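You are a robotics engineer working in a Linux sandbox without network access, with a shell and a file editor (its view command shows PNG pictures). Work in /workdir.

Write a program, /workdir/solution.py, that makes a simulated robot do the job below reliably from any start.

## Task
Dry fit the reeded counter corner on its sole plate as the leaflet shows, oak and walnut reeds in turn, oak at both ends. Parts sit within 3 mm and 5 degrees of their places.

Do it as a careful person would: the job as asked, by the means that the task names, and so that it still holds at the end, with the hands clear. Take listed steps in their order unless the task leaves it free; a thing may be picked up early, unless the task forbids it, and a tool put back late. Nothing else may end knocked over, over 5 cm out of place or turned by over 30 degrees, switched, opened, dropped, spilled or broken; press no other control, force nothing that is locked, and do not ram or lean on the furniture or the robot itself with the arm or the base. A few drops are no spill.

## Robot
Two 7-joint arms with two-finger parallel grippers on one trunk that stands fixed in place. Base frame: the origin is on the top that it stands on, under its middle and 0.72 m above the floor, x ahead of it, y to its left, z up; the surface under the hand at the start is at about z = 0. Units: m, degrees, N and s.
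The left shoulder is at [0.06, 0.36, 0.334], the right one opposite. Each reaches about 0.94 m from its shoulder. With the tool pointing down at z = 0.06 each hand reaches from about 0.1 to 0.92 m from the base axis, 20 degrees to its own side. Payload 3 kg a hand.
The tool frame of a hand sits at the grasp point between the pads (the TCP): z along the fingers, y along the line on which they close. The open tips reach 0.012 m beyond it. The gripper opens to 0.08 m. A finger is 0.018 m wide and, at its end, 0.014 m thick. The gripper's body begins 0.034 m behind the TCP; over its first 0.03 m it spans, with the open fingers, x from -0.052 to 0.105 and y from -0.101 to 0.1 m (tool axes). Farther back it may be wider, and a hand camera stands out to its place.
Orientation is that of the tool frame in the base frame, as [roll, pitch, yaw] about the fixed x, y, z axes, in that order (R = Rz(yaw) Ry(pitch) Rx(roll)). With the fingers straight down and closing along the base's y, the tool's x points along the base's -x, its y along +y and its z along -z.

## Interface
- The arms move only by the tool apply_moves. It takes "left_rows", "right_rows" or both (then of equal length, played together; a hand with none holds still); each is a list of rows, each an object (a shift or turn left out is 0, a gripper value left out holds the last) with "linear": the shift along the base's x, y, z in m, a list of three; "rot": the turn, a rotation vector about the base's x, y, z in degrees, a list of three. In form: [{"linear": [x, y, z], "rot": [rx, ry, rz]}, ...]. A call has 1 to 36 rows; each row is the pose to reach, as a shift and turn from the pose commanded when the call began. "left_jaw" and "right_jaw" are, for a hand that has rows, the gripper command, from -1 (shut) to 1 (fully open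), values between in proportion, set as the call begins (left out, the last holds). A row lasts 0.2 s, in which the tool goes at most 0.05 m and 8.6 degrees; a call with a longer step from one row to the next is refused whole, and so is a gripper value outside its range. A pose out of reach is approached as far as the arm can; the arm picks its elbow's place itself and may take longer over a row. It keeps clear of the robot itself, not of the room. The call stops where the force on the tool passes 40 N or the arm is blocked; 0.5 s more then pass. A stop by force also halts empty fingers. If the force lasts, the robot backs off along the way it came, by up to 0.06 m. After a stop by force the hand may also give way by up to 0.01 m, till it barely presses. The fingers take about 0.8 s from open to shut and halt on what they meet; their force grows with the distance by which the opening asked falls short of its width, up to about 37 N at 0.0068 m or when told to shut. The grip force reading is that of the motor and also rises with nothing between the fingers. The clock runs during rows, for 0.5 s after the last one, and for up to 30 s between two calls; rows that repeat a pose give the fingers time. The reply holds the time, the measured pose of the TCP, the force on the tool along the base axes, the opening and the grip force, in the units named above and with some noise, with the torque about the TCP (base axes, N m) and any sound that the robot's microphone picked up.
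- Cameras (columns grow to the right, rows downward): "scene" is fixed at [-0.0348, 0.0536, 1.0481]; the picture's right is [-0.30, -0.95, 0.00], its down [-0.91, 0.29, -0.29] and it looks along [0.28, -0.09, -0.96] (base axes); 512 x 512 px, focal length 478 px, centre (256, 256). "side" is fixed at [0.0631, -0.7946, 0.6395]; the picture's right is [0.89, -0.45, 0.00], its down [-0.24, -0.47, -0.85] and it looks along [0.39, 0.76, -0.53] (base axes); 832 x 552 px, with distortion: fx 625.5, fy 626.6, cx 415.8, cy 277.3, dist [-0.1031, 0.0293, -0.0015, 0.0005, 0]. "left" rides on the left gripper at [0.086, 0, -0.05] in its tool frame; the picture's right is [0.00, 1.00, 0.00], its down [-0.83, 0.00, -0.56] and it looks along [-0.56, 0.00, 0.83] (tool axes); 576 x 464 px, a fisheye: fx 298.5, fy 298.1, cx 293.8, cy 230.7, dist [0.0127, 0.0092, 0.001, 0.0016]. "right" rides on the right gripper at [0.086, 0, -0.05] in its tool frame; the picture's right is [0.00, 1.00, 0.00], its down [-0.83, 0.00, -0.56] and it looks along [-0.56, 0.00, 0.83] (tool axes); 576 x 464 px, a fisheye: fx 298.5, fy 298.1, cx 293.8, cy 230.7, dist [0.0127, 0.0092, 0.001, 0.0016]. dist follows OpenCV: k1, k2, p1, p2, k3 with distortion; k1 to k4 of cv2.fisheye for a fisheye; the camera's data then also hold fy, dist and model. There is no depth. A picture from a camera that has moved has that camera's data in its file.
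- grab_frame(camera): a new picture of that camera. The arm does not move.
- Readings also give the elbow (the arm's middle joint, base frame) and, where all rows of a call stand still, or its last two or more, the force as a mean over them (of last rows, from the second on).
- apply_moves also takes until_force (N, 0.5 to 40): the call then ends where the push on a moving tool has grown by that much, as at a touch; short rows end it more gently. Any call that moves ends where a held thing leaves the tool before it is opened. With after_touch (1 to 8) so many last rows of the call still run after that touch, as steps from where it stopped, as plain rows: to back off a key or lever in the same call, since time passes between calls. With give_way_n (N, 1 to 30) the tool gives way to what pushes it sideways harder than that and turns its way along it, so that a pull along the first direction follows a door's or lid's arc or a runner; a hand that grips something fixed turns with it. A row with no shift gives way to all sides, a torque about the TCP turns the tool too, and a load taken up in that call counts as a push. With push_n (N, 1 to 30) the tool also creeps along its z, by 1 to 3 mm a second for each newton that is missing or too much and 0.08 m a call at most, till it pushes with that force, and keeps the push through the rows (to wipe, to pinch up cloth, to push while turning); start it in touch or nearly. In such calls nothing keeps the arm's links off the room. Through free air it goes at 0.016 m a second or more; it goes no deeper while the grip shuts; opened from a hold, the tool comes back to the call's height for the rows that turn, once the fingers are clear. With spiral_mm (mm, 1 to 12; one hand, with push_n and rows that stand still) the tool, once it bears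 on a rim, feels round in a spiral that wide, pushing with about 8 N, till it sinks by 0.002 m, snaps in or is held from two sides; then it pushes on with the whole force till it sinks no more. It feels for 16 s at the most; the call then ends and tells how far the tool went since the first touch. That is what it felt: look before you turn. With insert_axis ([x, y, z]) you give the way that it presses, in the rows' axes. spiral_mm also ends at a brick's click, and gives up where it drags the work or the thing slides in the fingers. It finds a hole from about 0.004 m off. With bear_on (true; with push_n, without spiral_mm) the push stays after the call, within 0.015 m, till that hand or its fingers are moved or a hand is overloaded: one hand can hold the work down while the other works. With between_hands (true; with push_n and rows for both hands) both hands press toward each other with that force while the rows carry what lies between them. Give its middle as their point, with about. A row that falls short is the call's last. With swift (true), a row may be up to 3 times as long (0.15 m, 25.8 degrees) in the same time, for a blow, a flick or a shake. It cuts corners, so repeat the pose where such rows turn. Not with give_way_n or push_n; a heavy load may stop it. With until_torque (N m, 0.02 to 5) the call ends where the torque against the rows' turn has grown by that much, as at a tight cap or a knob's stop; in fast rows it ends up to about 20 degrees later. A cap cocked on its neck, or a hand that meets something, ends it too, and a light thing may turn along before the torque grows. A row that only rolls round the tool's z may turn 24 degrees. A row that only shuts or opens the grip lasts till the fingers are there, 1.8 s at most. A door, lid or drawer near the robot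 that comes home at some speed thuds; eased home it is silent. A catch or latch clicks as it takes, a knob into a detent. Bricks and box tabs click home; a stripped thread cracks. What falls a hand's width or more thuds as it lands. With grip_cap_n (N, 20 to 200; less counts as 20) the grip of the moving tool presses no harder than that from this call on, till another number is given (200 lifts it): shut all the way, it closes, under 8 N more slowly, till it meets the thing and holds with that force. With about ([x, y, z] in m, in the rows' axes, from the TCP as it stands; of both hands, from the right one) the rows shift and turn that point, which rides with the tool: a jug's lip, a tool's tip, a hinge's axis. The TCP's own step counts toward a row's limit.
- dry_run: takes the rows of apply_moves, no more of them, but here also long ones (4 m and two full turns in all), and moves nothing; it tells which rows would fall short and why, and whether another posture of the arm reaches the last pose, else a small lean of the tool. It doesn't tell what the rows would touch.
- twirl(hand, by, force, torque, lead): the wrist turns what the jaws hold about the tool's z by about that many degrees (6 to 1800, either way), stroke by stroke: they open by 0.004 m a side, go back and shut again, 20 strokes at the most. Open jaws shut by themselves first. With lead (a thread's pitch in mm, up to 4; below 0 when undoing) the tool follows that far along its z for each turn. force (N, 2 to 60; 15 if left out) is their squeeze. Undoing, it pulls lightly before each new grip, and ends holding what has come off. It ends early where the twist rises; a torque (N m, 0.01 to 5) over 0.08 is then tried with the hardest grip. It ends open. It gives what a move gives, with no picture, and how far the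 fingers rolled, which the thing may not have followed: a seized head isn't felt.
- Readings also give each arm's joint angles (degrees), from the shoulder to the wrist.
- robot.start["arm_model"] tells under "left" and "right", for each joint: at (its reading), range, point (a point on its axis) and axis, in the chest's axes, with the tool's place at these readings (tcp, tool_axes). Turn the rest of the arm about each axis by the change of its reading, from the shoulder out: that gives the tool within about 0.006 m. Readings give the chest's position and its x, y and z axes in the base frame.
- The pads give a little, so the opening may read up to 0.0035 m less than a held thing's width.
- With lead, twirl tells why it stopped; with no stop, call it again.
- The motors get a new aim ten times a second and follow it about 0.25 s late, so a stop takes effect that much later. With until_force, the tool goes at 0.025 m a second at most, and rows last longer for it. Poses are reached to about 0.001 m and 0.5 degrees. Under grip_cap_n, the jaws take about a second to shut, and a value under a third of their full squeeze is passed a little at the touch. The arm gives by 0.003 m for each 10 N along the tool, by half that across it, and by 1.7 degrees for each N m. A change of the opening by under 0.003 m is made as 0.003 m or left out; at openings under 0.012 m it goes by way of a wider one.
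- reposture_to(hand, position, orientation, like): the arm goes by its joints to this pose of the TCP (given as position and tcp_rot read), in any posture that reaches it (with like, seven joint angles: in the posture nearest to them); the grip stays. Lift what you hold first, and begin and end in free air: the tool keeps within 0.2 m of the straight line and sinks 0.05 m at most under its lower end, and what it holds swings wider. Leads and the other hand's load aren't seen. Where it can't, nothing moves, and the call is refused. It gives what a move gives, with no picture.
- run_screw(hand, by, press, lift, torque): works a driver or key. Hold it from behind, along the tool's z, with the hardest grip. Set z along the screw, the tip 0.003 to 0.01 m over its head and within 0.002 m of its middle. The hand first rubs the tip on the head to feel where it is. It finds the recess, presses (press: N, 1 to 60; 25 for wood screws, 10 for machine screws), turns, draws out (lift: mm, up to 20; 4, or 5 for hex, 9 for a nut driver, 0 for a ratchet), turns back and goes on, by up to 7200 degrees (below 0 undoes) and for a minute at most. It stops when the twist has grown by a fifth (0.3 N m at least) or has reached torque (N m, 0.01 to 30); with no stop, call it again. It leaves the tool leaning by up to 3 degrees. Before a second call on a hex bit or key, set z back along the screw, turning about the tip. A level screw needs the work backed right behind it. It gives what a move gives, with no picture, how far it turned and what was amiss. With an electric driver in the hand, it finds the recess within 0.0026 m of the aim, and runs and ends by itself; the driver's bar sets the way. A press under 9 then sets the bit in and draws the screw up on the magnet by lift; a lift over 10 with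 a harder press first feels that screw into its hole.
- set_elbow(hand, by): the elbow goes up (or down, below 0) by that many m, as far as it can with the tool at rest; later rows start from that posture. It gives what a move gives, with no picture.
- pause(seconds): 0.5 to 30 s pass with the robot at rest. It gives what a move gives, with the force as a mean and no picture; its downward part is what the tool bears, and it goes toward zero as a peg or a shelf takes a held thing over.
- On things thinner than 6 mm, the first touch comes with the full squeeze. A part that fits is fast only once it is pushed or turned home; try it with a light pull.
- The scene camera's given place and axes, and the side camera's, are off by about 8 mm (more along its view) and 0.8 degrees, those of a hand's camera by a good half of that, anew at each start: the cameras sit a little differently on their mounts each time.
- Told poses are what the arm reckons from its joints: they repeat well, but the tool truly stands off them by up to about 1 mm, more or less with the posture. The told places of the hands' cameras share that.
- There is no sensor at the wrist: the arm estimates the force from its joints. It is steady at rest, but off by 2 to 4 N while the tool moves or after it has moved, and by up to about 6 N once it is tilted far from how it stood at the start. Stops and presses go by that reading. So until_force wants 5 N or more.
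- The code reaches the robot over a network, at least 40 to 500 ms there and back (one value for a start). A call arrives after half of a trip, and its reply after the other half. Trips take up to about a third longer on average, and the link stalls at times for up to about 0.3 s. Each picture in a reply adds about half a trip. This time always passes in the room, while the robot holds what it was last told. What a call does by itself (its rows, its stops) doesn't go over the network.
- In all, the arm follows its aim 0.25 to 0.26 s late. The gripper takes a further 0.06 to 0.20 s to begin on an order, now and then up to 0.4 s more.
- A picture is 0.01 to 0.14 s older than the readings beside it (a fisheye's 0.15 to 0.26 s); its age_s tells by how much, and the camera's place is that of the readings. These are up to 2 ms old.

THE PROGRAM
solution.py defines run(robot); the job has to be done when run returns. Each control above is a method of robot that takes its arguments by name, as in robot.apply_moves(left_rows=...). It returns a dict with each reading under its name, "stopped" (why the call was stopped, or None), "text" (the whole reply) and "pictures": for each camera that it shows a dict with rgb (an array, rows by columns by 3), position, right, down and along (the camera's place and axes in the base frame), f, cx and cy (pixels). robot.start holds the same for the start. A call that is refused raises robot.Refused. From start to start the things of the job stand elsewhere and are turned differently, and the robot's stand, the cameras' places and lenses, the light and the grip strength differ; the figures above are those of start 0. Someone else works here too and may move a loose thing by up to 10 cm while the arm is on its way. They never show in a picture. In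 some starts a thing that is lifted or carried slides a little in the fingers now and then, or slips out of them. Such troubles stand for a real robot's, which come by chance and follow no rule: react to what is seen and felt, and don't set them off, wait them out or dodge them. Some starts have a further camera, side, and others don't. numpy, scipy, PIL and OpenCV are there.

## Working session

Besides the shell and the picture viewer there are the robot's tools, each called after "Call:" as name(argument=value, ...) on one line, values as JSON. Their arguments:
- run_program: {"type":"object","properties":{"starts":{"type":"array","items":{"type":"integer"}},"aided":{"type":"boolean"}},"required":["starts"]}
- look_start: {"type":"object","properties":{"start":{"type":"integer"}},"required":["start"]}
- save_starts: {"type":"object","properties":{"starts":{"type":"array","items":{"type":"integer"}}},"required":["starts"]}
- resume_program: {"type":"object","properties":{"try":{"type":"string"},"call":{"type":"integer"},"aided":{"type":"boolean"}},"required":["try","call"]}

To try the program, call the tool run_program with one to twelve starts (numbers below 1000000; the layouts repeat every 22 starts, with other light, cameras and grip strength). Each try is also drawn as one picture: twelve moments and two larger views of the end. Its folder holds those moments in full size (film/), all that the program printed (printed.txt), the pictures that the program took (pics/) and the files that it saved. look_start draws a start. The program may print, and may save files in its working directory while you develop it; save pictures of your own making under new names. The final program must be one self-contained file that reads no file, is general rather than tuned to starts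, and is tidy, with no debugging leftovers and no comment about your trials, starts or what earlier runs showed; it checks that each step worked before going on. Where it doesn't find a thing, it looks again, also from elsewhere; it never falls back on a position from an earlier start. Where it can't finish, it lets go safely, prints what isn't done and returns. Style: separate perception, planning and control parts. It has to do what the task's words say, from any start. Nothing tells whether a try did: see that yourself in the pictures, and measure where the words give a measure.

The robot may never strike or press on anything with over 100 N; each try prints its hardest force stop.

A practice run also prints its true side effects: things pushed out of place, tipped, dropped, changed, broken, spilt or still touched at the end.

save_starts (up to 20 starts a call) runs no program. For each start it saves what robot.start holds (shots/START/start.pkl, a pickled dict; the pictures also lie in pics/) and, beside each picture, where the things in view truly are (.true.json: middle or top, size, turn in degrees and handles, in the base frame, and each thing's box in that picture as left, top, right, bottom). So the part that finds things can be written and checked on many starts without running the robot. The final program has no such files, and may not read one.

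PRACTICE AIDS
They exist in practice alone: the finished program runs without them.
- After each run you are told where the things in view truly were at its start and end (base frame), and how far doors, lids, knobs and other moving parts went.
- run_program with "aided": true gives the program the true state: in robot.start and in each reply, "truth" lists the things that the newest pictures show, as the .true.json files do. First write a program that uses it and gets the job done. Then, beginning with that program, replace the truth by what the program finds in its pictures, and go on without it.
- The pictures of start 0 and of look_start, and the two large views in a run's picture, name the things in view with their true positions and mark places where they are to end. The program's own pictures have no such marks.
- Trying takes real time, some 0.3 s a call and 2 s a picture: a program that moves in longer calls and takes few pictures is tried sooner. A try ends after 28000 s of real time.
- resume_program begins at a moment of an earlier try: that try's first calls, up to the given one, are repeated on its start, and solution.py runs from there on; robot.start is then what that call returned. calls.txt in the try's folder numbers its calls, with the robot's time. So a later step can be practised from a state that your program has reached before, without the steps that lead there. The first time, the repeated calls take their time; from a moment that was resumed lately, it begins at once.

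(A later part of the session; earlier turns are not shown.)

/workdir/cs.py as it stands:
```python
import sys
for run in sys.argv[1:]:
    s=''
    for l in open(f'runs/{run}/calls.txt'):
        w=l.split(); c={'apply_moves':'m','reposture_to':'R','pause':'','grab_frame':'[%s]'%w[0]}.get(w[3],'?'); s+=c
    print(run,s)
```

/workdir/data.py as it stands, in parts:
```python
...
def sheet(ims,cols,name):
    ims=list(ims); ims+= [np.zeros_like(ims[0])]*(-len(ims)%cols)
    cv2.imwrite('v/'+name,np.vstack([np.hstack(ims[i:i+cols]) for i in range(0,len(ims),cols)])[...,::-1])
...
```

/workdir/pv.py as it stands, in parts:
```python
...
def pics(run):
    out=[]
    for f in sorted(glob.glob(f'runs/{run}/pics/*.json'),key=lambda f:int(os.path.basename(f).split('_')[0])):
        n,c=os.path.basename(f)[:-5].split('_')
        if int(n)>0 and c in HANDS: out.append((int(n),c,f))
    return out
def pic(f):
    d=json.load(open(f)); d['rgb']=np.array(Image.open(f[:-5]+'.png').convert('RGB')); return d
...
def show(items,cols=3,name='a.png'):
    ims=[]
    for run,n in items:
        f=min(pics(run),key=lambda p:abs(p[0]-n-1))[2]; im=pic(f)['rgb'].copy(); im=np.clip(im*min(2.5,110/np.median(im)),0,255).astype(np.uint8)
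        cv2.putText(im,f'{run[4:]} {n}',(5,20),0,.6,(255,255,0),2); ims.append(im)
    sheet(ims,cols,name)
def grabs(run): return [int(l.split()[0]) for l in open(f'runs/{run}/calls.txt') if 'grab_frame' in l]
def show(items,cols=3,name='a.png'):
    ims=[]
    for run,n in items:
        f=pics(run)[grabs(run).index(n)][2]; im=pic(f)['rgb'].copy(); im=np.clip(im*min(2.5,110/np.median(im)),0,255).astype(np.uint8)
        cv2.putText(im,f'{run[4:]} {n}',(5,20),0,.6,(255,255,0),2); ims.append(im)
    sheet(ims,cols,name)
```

View /workdir/runs/033_start95/film.png

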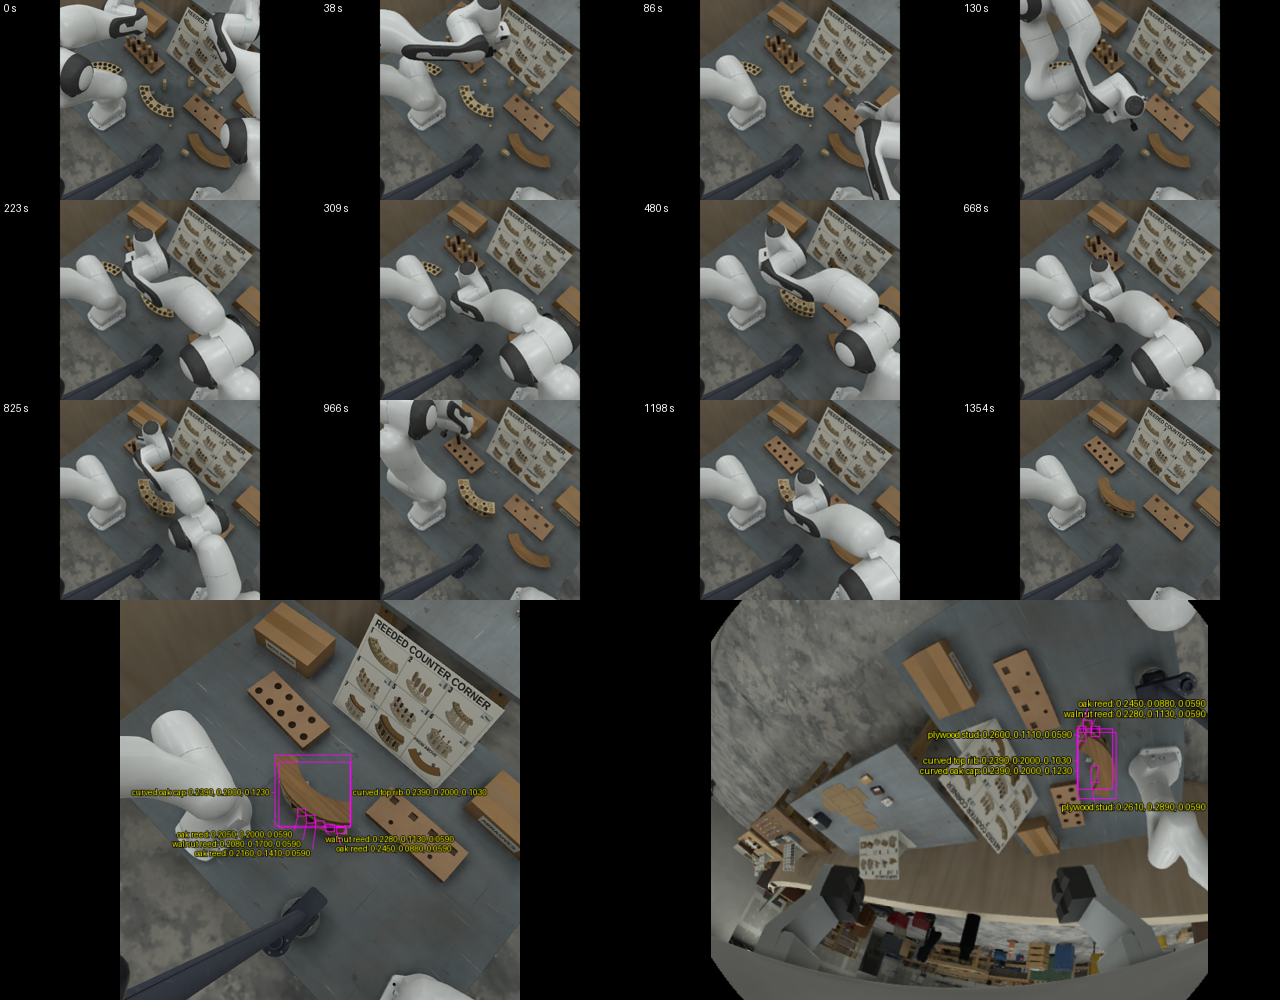

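```bash
cd /workdir && cat > t63.py <<'EOF'
from pv import *
import sys
R=sys.argv[1]; S=[int(s) for s in sys.argv[2:]]
ims=[]
for s in S:
    f=sorted(glob.glob(f'runs/{R}_start{s}/film/*.png'))[-1]; im=np.array(Image.open(f).convert('RGB'))
    im=np.clip(im*min(2.2,105/np.median(im)),0,255).astype(np.uint8); im=cv2.resize(im,(480,480),interpolation=cv2.INTER_AREA)
    cv2.putText(im,str(s),(5,20),0,.7,(255,255,0),2); ims.append(im)
sheet(ims,4,'a.png')
for s in S: print(s,grabs(f'{R}_start{s}')[-10:])
EOF
python3 t63.py 033 88 89 90 91 92 94 95 100 105 106 107 115; for s in 88 92; do python3 cs.py 033_start$s | rev | cut -c1-200 | rev; done
```

```text
88 [454, 459, 462, 470, 478, 483, 486, 492, 497, 505]
89 [753, 759, 762, 770, 778, 781, 784, 790, 795, 803]
90 [476, 479, 482, 490, 498, 505, 508, 514, 519, 527]
91 [466, 469, 472, 480, 488, 494, 497, 503, 508, 516]
92 [500, 503, 506, 514, 522, 528, 531, 537, 542, 550]
94 [477, 483, 486, 494, 502, 505, 508, 514, 519, 527]
95 [661, 664, 670, 674, 679, 685, 688, 694, 699, 707]
100 [513, 519, 522, 530, 538, 543, 546, 552, 558, 566]
105 [622, 628, 631, 640, 648, 652, 655, 661, 666, 674]
106 [531, 534, 537, 545, 553, 557, 560, 566, 572, 580]
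107 [606, 609, 612, 620, 632, 638, 641, 647, 652, 660]
115 [457, 460, 463, 471, 479, 485, 488, 494, 501, 509]bash: rev: command not found
bash: rev: command not found
Exception ignored on flushing sys.stdout:
BrokenPipeError: [Errno 32] Broken pipe
bash: rev: command not found
bash: rev: command not found
Exception ignored on flushing sys.stdout:
BrokenPipeError: [Errno 32] Broken pipe
```

View /workdir/v/a.png

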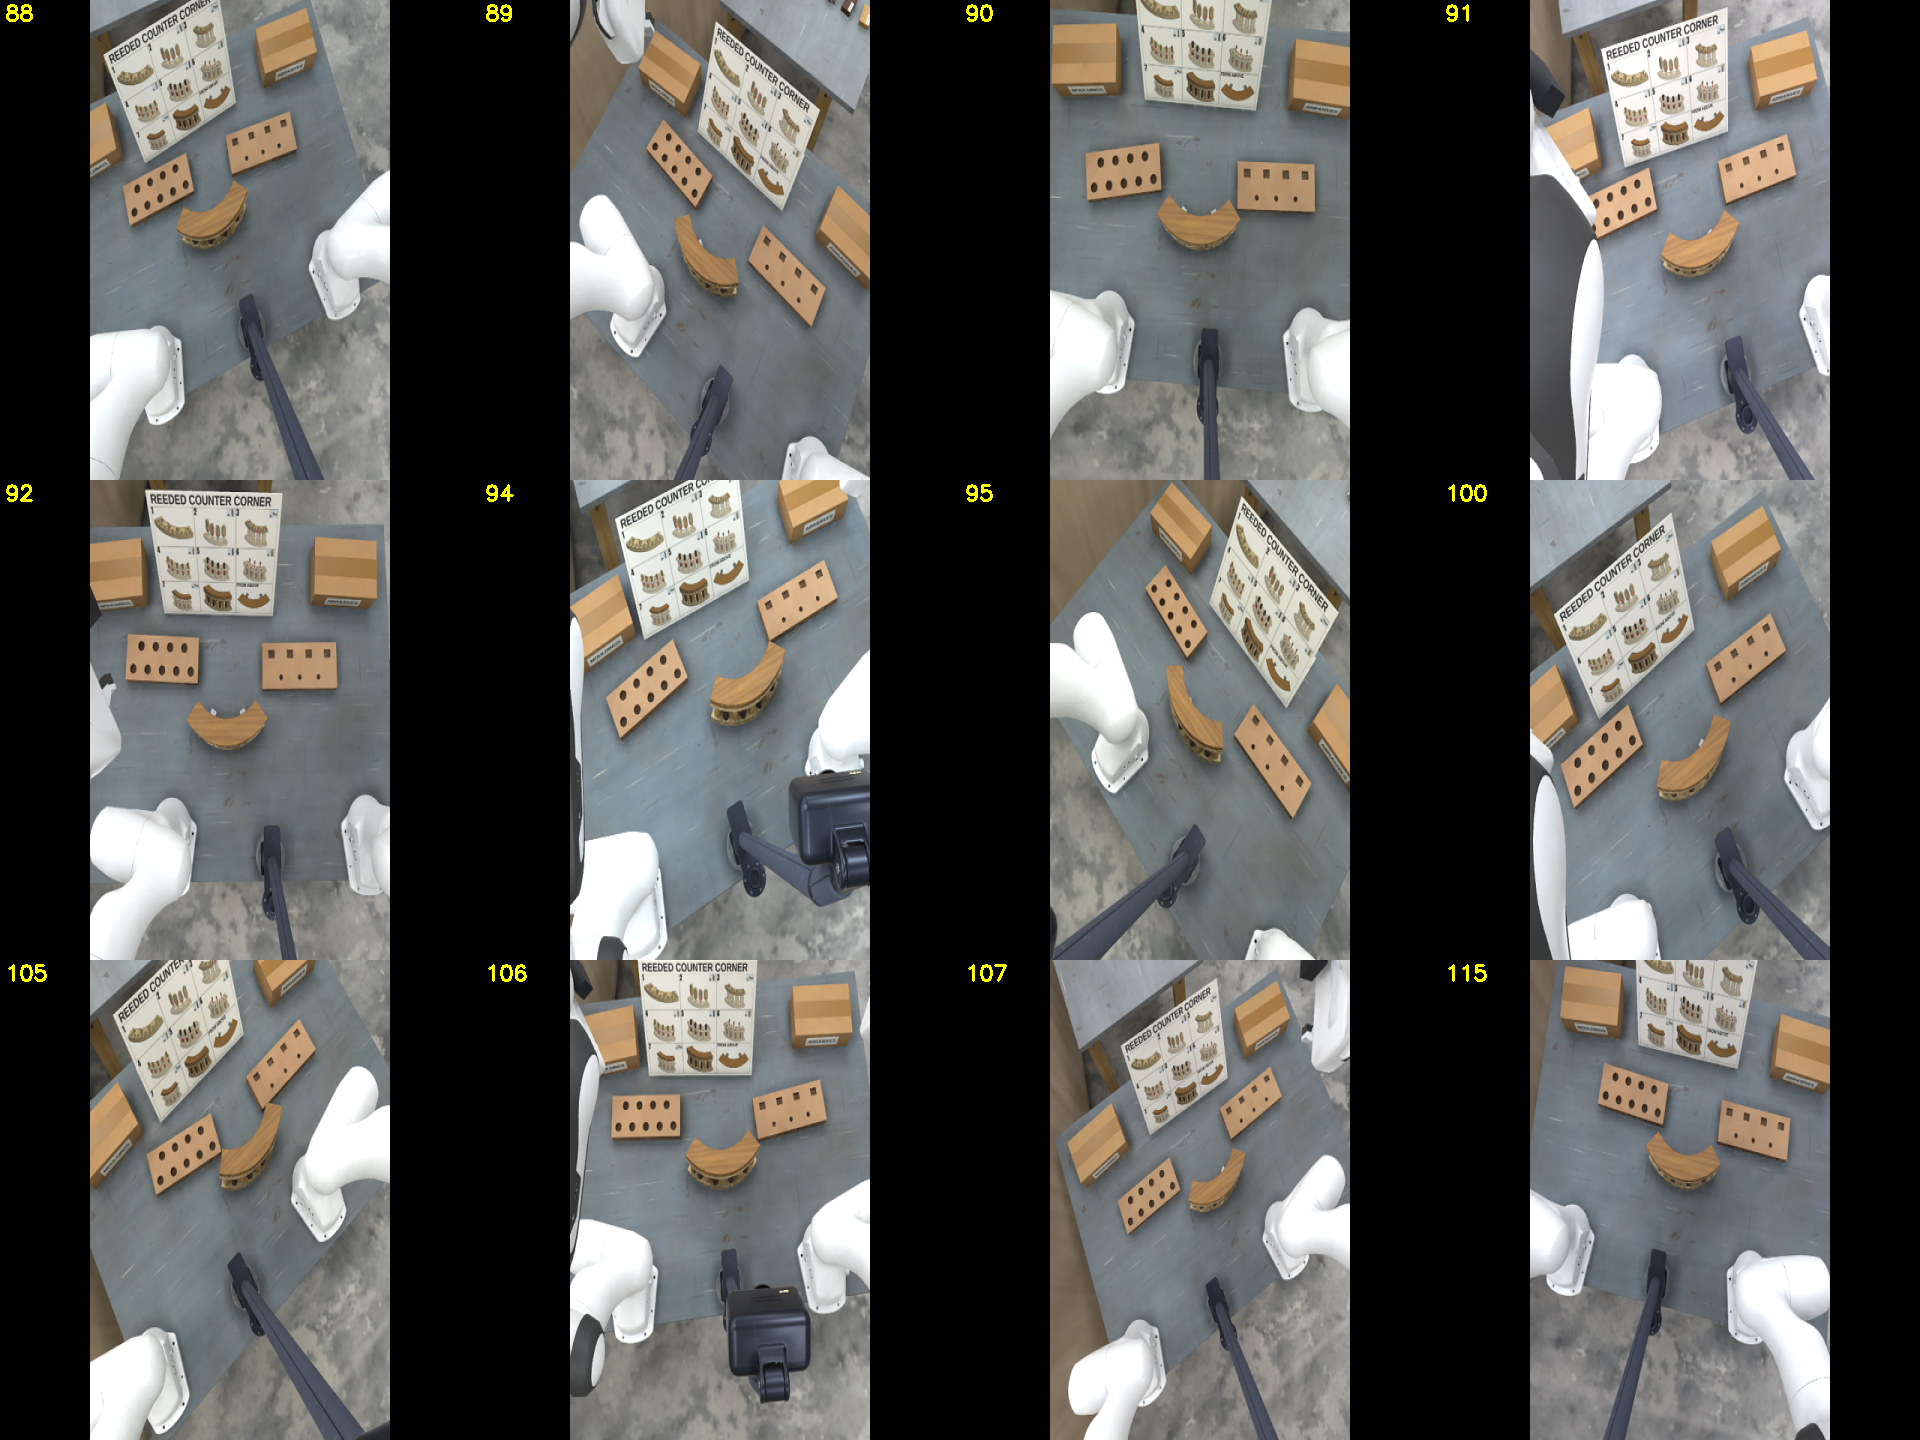

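```bash
cd /workdir && cat > t64.py <<'EOF'
from pv import *
import sys
R=sys.argv[1]; S=[int(s) for s in sys.argv[2:]]
ims=[]
for s in S:
    run=f'{R}_start{s}'; f=pics(run)[-2][2]; im=pic(f)['rgb']; im=np.clip(im*min(2.5,110/np.median(im)),0,255).astype(np.uint8)
    im=np.ascontiguousarray(im[20:400,48:528]); cv2.putText(im,str(s),(5,20),0,.7,(255,255,0),2); ims.append(im)
sheet(ims,4,'a.png')
EOF
python3 t64.py 033 88 89 90 91 92 94 95 100 105 106 107 115
```

```text
(no output)
```

View /workdir/v/a.png

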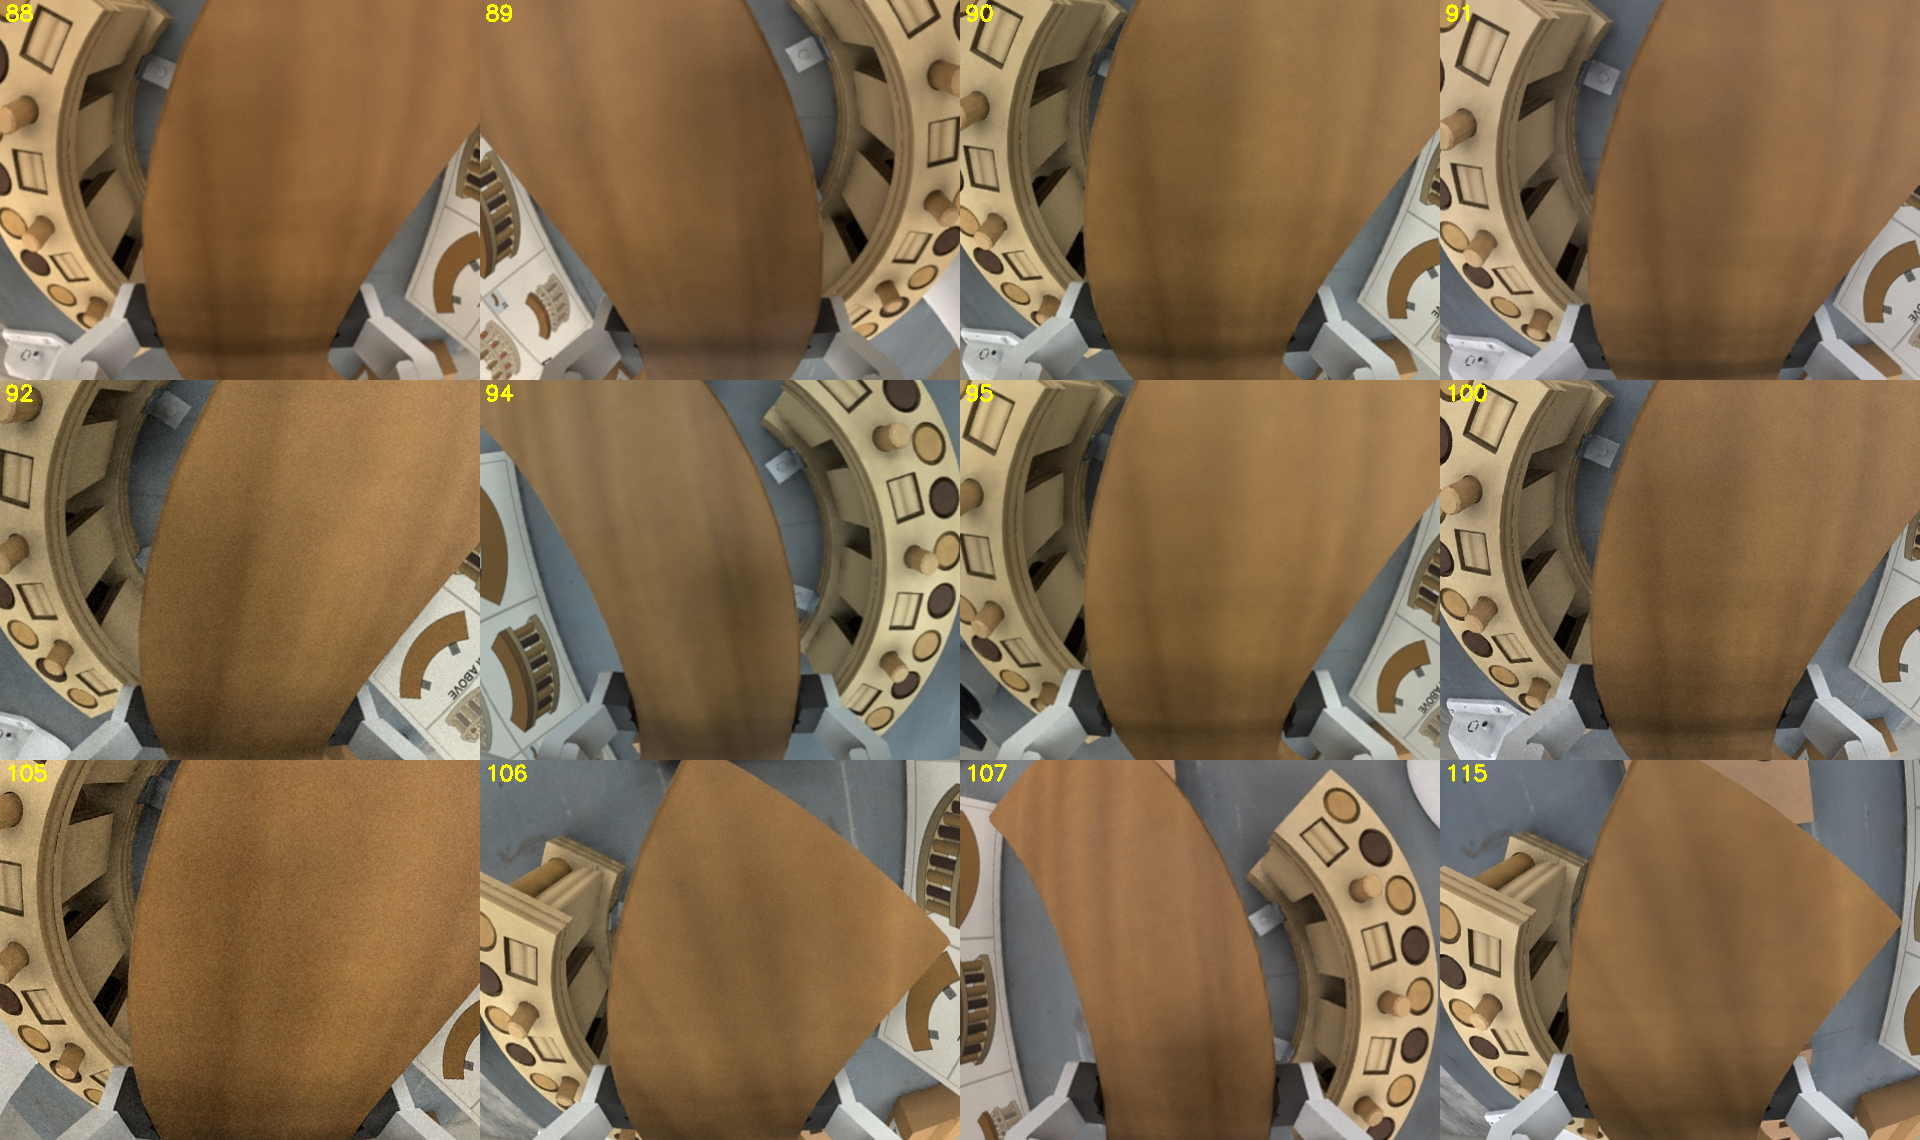

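```bash
cd /workdir && cat > t65.py <<'EOF'
from pv import *
show([('033_start88',478),('033_start95',685),('033_start100',538),('033_start106',553),('033_start115',479),('033_start95',648)][:5]+[('033_start95',g) for g in grabs('033_start95')[-16:-12]],3)
print(grabs('033_start95')[-20:])
# measure the true end poses of run 033 against the leaflet's places (rib middle -> arc centre)
E={88:(.289,.05,[(.295,-.062),(.258,.02),(.266,.109),(.278,-.037),(.266,-.009),(.278,.137),(.256,.05),(.258,.08),(.295,.162)],[(.285,.082,78),(.285,.019,-78),(.31,.14,54),(.31,-.039,126)],(.295,.111),(.289,.049)),
89:(.239,.2,[(.206,.2),(.229,.113),(.245,.088),(.208,.17),(.216,.259),(.228,.286),(.216,.141),(.208,.23),(.245,.311)],[(.26,.289,54),(.261,.11,126),(.235,.168,-78),(.234,.231,78)],(.245,.138),(.239,.2)),
90:(.289,.05,[(.295,-.062),(.258,.02),(.265,.109),(.278,-.037),(.266,-.01),(.278,.136),(.255,.05),(.258,.08),(.296,.161)],[(.31,.139,-126),(.31,-.039,-54),(.284,.082,-102),(.284,.018,-78)],(.294,-.013),(.289,.049)),
91:(.289,.05,[(.295,-.062),(.258,.02),(.265,.109),(.278,-.036),(.266,-.009),(.278,.137),(.255,.05),(.258,.08),(.295,.162)],[(.284,.019,-78),(.31,-.039,126),(.284,.082,-102),(.31,.14,54)],(.294,-.011),(.289,.05)),
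92:(.289,.15,[(.265,.209),(.258,.12),(.266,.091),(.258,.18),(.255,.15),(.278,.063),(.295,.038),(.278,.237),(.295,.262)],[(.31,.06,126),(.31,.239,54),(.284,.181,78),(.284,.118,102)],(.294,.211),(.289,.149)),
94:(.289,-.15,[(.295,-.262),(.258,-.18),(.266,-.091),(.278,-.236),(.266,-.209),(.278,-.064),(.255,-.15),(.258,-.12),(.295,-.039)],[(.284,-.182,102),(.31,-.061,54),(.31,-.24,-54),(.284,-.118,-102)],(.295,-.211),(.289,-.15)),
95:(.239,.2,[(.205,.2),(.228,.113),(.245,.088),(.208,.17),(.216,.259),(.228,.287),(.216,.141),(.208,.23),(.245,.311)],[(.261,.289,-126),(.26,.111,126),(.235,.232,78),(.235,.168,102)],(.245,.139),(.239,.2)),
100:(.239,0,[(.245,-.112),(.228,.087),(.216,.059),(.228,-.087),(.215,-.059),(.208,.03),(.206,0),(.208,-.03),(.245,.112)],[(.26,.089,54),(.235,-.032,102),(.235,.032,-102),(.26,-.09,-54)],(.244,-.062),(.239,-.001)),
105:(.239,-.2,[(.245,-.312),(.208,-.23),(.215,-.141),(.228,-.286),(.216,-.259),(.228,-.113),(.205,-.2),(.208,-.17),(.245,-.088)],[(.26,-.111,-126),(.26,-.289,-54),(.234,-.231,-78),(.234,-.168,-102)],(.231,-.2),(.239,-.2)),
106:(.289,0,[(.295,-.112),(.258,-.03),(.266,.059),(.279,-.086),(.266,-.06),(.278,.087),(.255,0),(.258,.03),(.295,.112)],[(.31,.089,54),(.284,.032,78),(.31,-.09,126),(.284,-.032,-78)],(.281,0),(.289,0)),
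107:(.289,-.15,[(.295,-.262),(.258,-.12),(.265,-.091),(.278,-.237),(.265,-.209),(.278,-.063),(.255,-.15),(.258,-.18),(.295,-.038)],[(.31,-.239,-54),(.31,-.06,54),(.285,-.118,-102),(.285,-.181,-78)],(.295,-.087),(.289,-.149)),
115:(.289,-.05,[(.295,-.162),(.258,-.08),(.266,.009),(.278,-.137),(.266,-.109),(.278,.036),(.255,-.05),(.258,-.02),(.295,.061)],[(.285,-.019,78),(.31,.039,54),(.285,-.082,102),(.31,-.139,126)],(.294,.011),(.289,-.051))}
for s,(x,y,reeds,studs,dowel,cap) in E.items():
    c=np.array([x+.144,y]); P=lambda r,a:c+r*np.stack([-np.cos(np.radians(a)),np.sin(np.radians(a))],-1)
    near=lambda p,Q:(np.linalg.norm(Q-p[:2],axis=1).min()*1000,int(np.linalg.norm(Q-p[:2],axis=1).argmin()))
    r=[near(np.array(p),P(.1775,np.arange(-4,5)*9.75)) for p in reeds]; A=np.array([-36,-12,12,36.]); st=[near(np.array(p),P(.152,A)) for p in studs]
    ok=sorted(k for _,k in r)==list(range(9)) and all(k%2==i%2 for i,(_,k) in enumerate(r))
    ang=max(abs((p[2]-(90-A[k])+90)%180-90) for p,(_,k) in zip(studs,st))
    print(s,'oak/walnut in turn',ok,'worst mm: reed %.1f stud %.1f dowel %.1f cap %.1f'%(max(d for d,_ in r),max(d for d,_ in st),near(np.array(dowel),P(.152,np.array([-24,0,24.])))[0],1000*np.hypot(cap[0]-x,cap[1]-y)),'stud deg',ang)
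EOF
python3 t65.py
```

```text
[612, 615, 623, 631, 637, 640, 648, 651, 654, 657, 661, 664, 670, 674, 679, 685, 688, 694, 699, 707]
88 oak/walnut in turn True worst mm: reed 0.5 stud 0.9 dowel 1.2 cap 1.0 stud deg 0.0
89 oak/walnut in turn True worst mm: reed 0.9 stud 1.2 dowel 0.9 cap 0.0 stud deg 0.0
90 oak/walnut in turn True worst mm: reed 1.2 stud 0.5 dowel 1.2 cap 1.0 stud deg 0.0
91 oak/walnut in turn True worst mm: reed 0.7 stud 0.7 dowel 0.8 cap 0.0 stud deg 0.0
92 oak/walnut in turn True worst mm: reed 0.7 stud 0.7 dowel 0.8 cap 1.0 stud deg 0.0
94 oak/walnut in turn True worst mm: reed 0.7 stud 0.7 dowel 1.2 cap 0.0 stud deg 0.0
95 oak/walnut in turn True worst mm: reed 0.7 stud 1.0 dowel 1.2 cap 0.0 stud deg 0.0
100 oak/walnut in turn True worst mm: reed 0.7 stud 0.8 dowel 0.2 cap 1.0 stud deg 0.0
105 oak/walnut in turn True worst mm: reed 0.7 stud 0.7 dowel 0.0 cap 0.0 stud deg 0.0
106 oak/walnut in turn True worst mm: reed 1.1 stud 0.7 dowel 0.0 cap 0.0 stud deg 0.0
107 oak/walnut in turn True worst mm: reed 0.7 stud 0.9 dowel 1.5 cap 1.0 stud deg 0.0
115 oak/walnut in turn True worst mm: reed 0.7 stud 0.9 dowel 0.8 cap 1.0 stud deg 0.0
```

View /workdir/v/a.png

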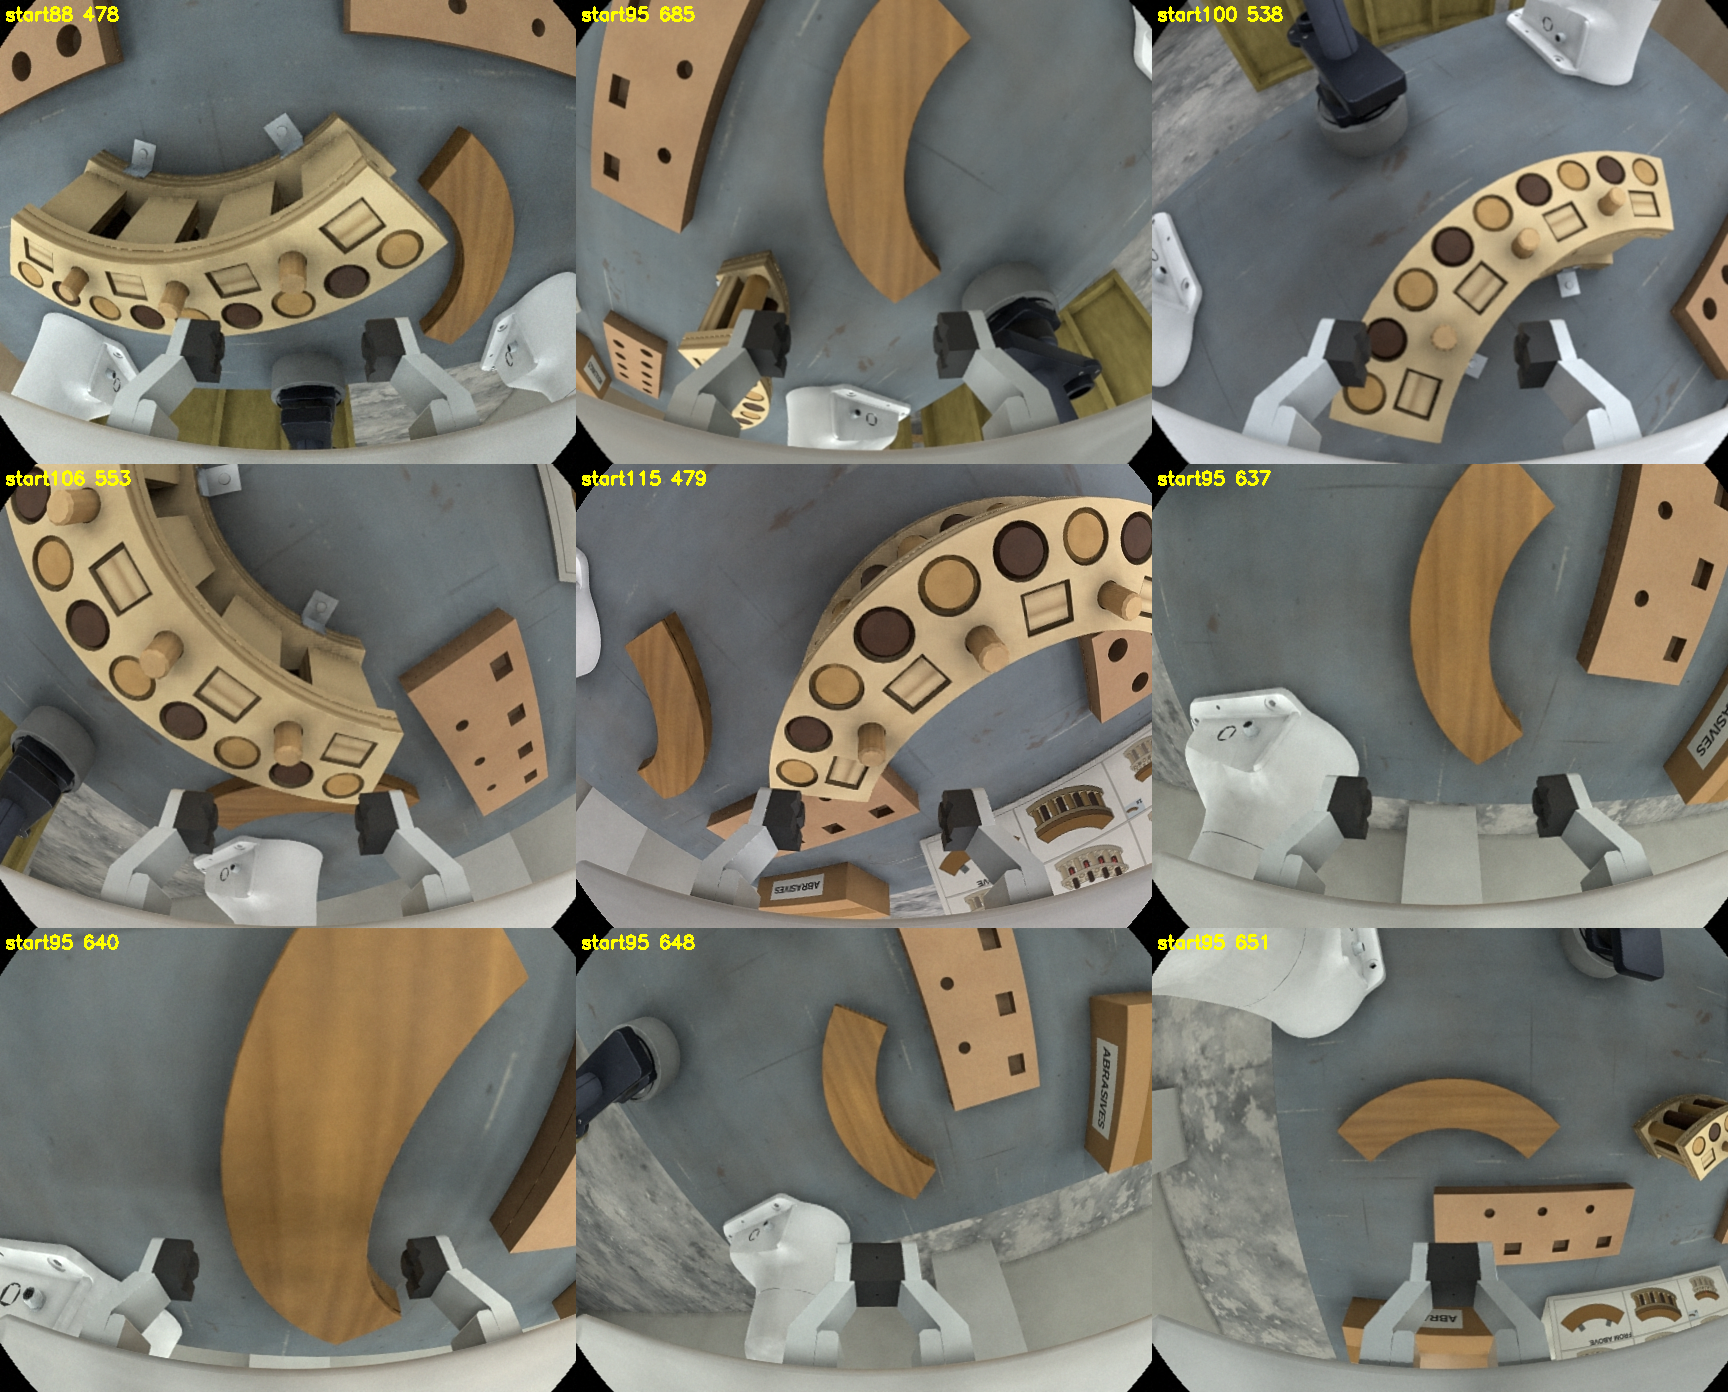

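```bash
cd /workdir && python3 -c "
from pv import *
show([('033_start95',631),('033_start95',699)],2)"; cmp solution.py solution_v3.py
```

```text
(no output)
```

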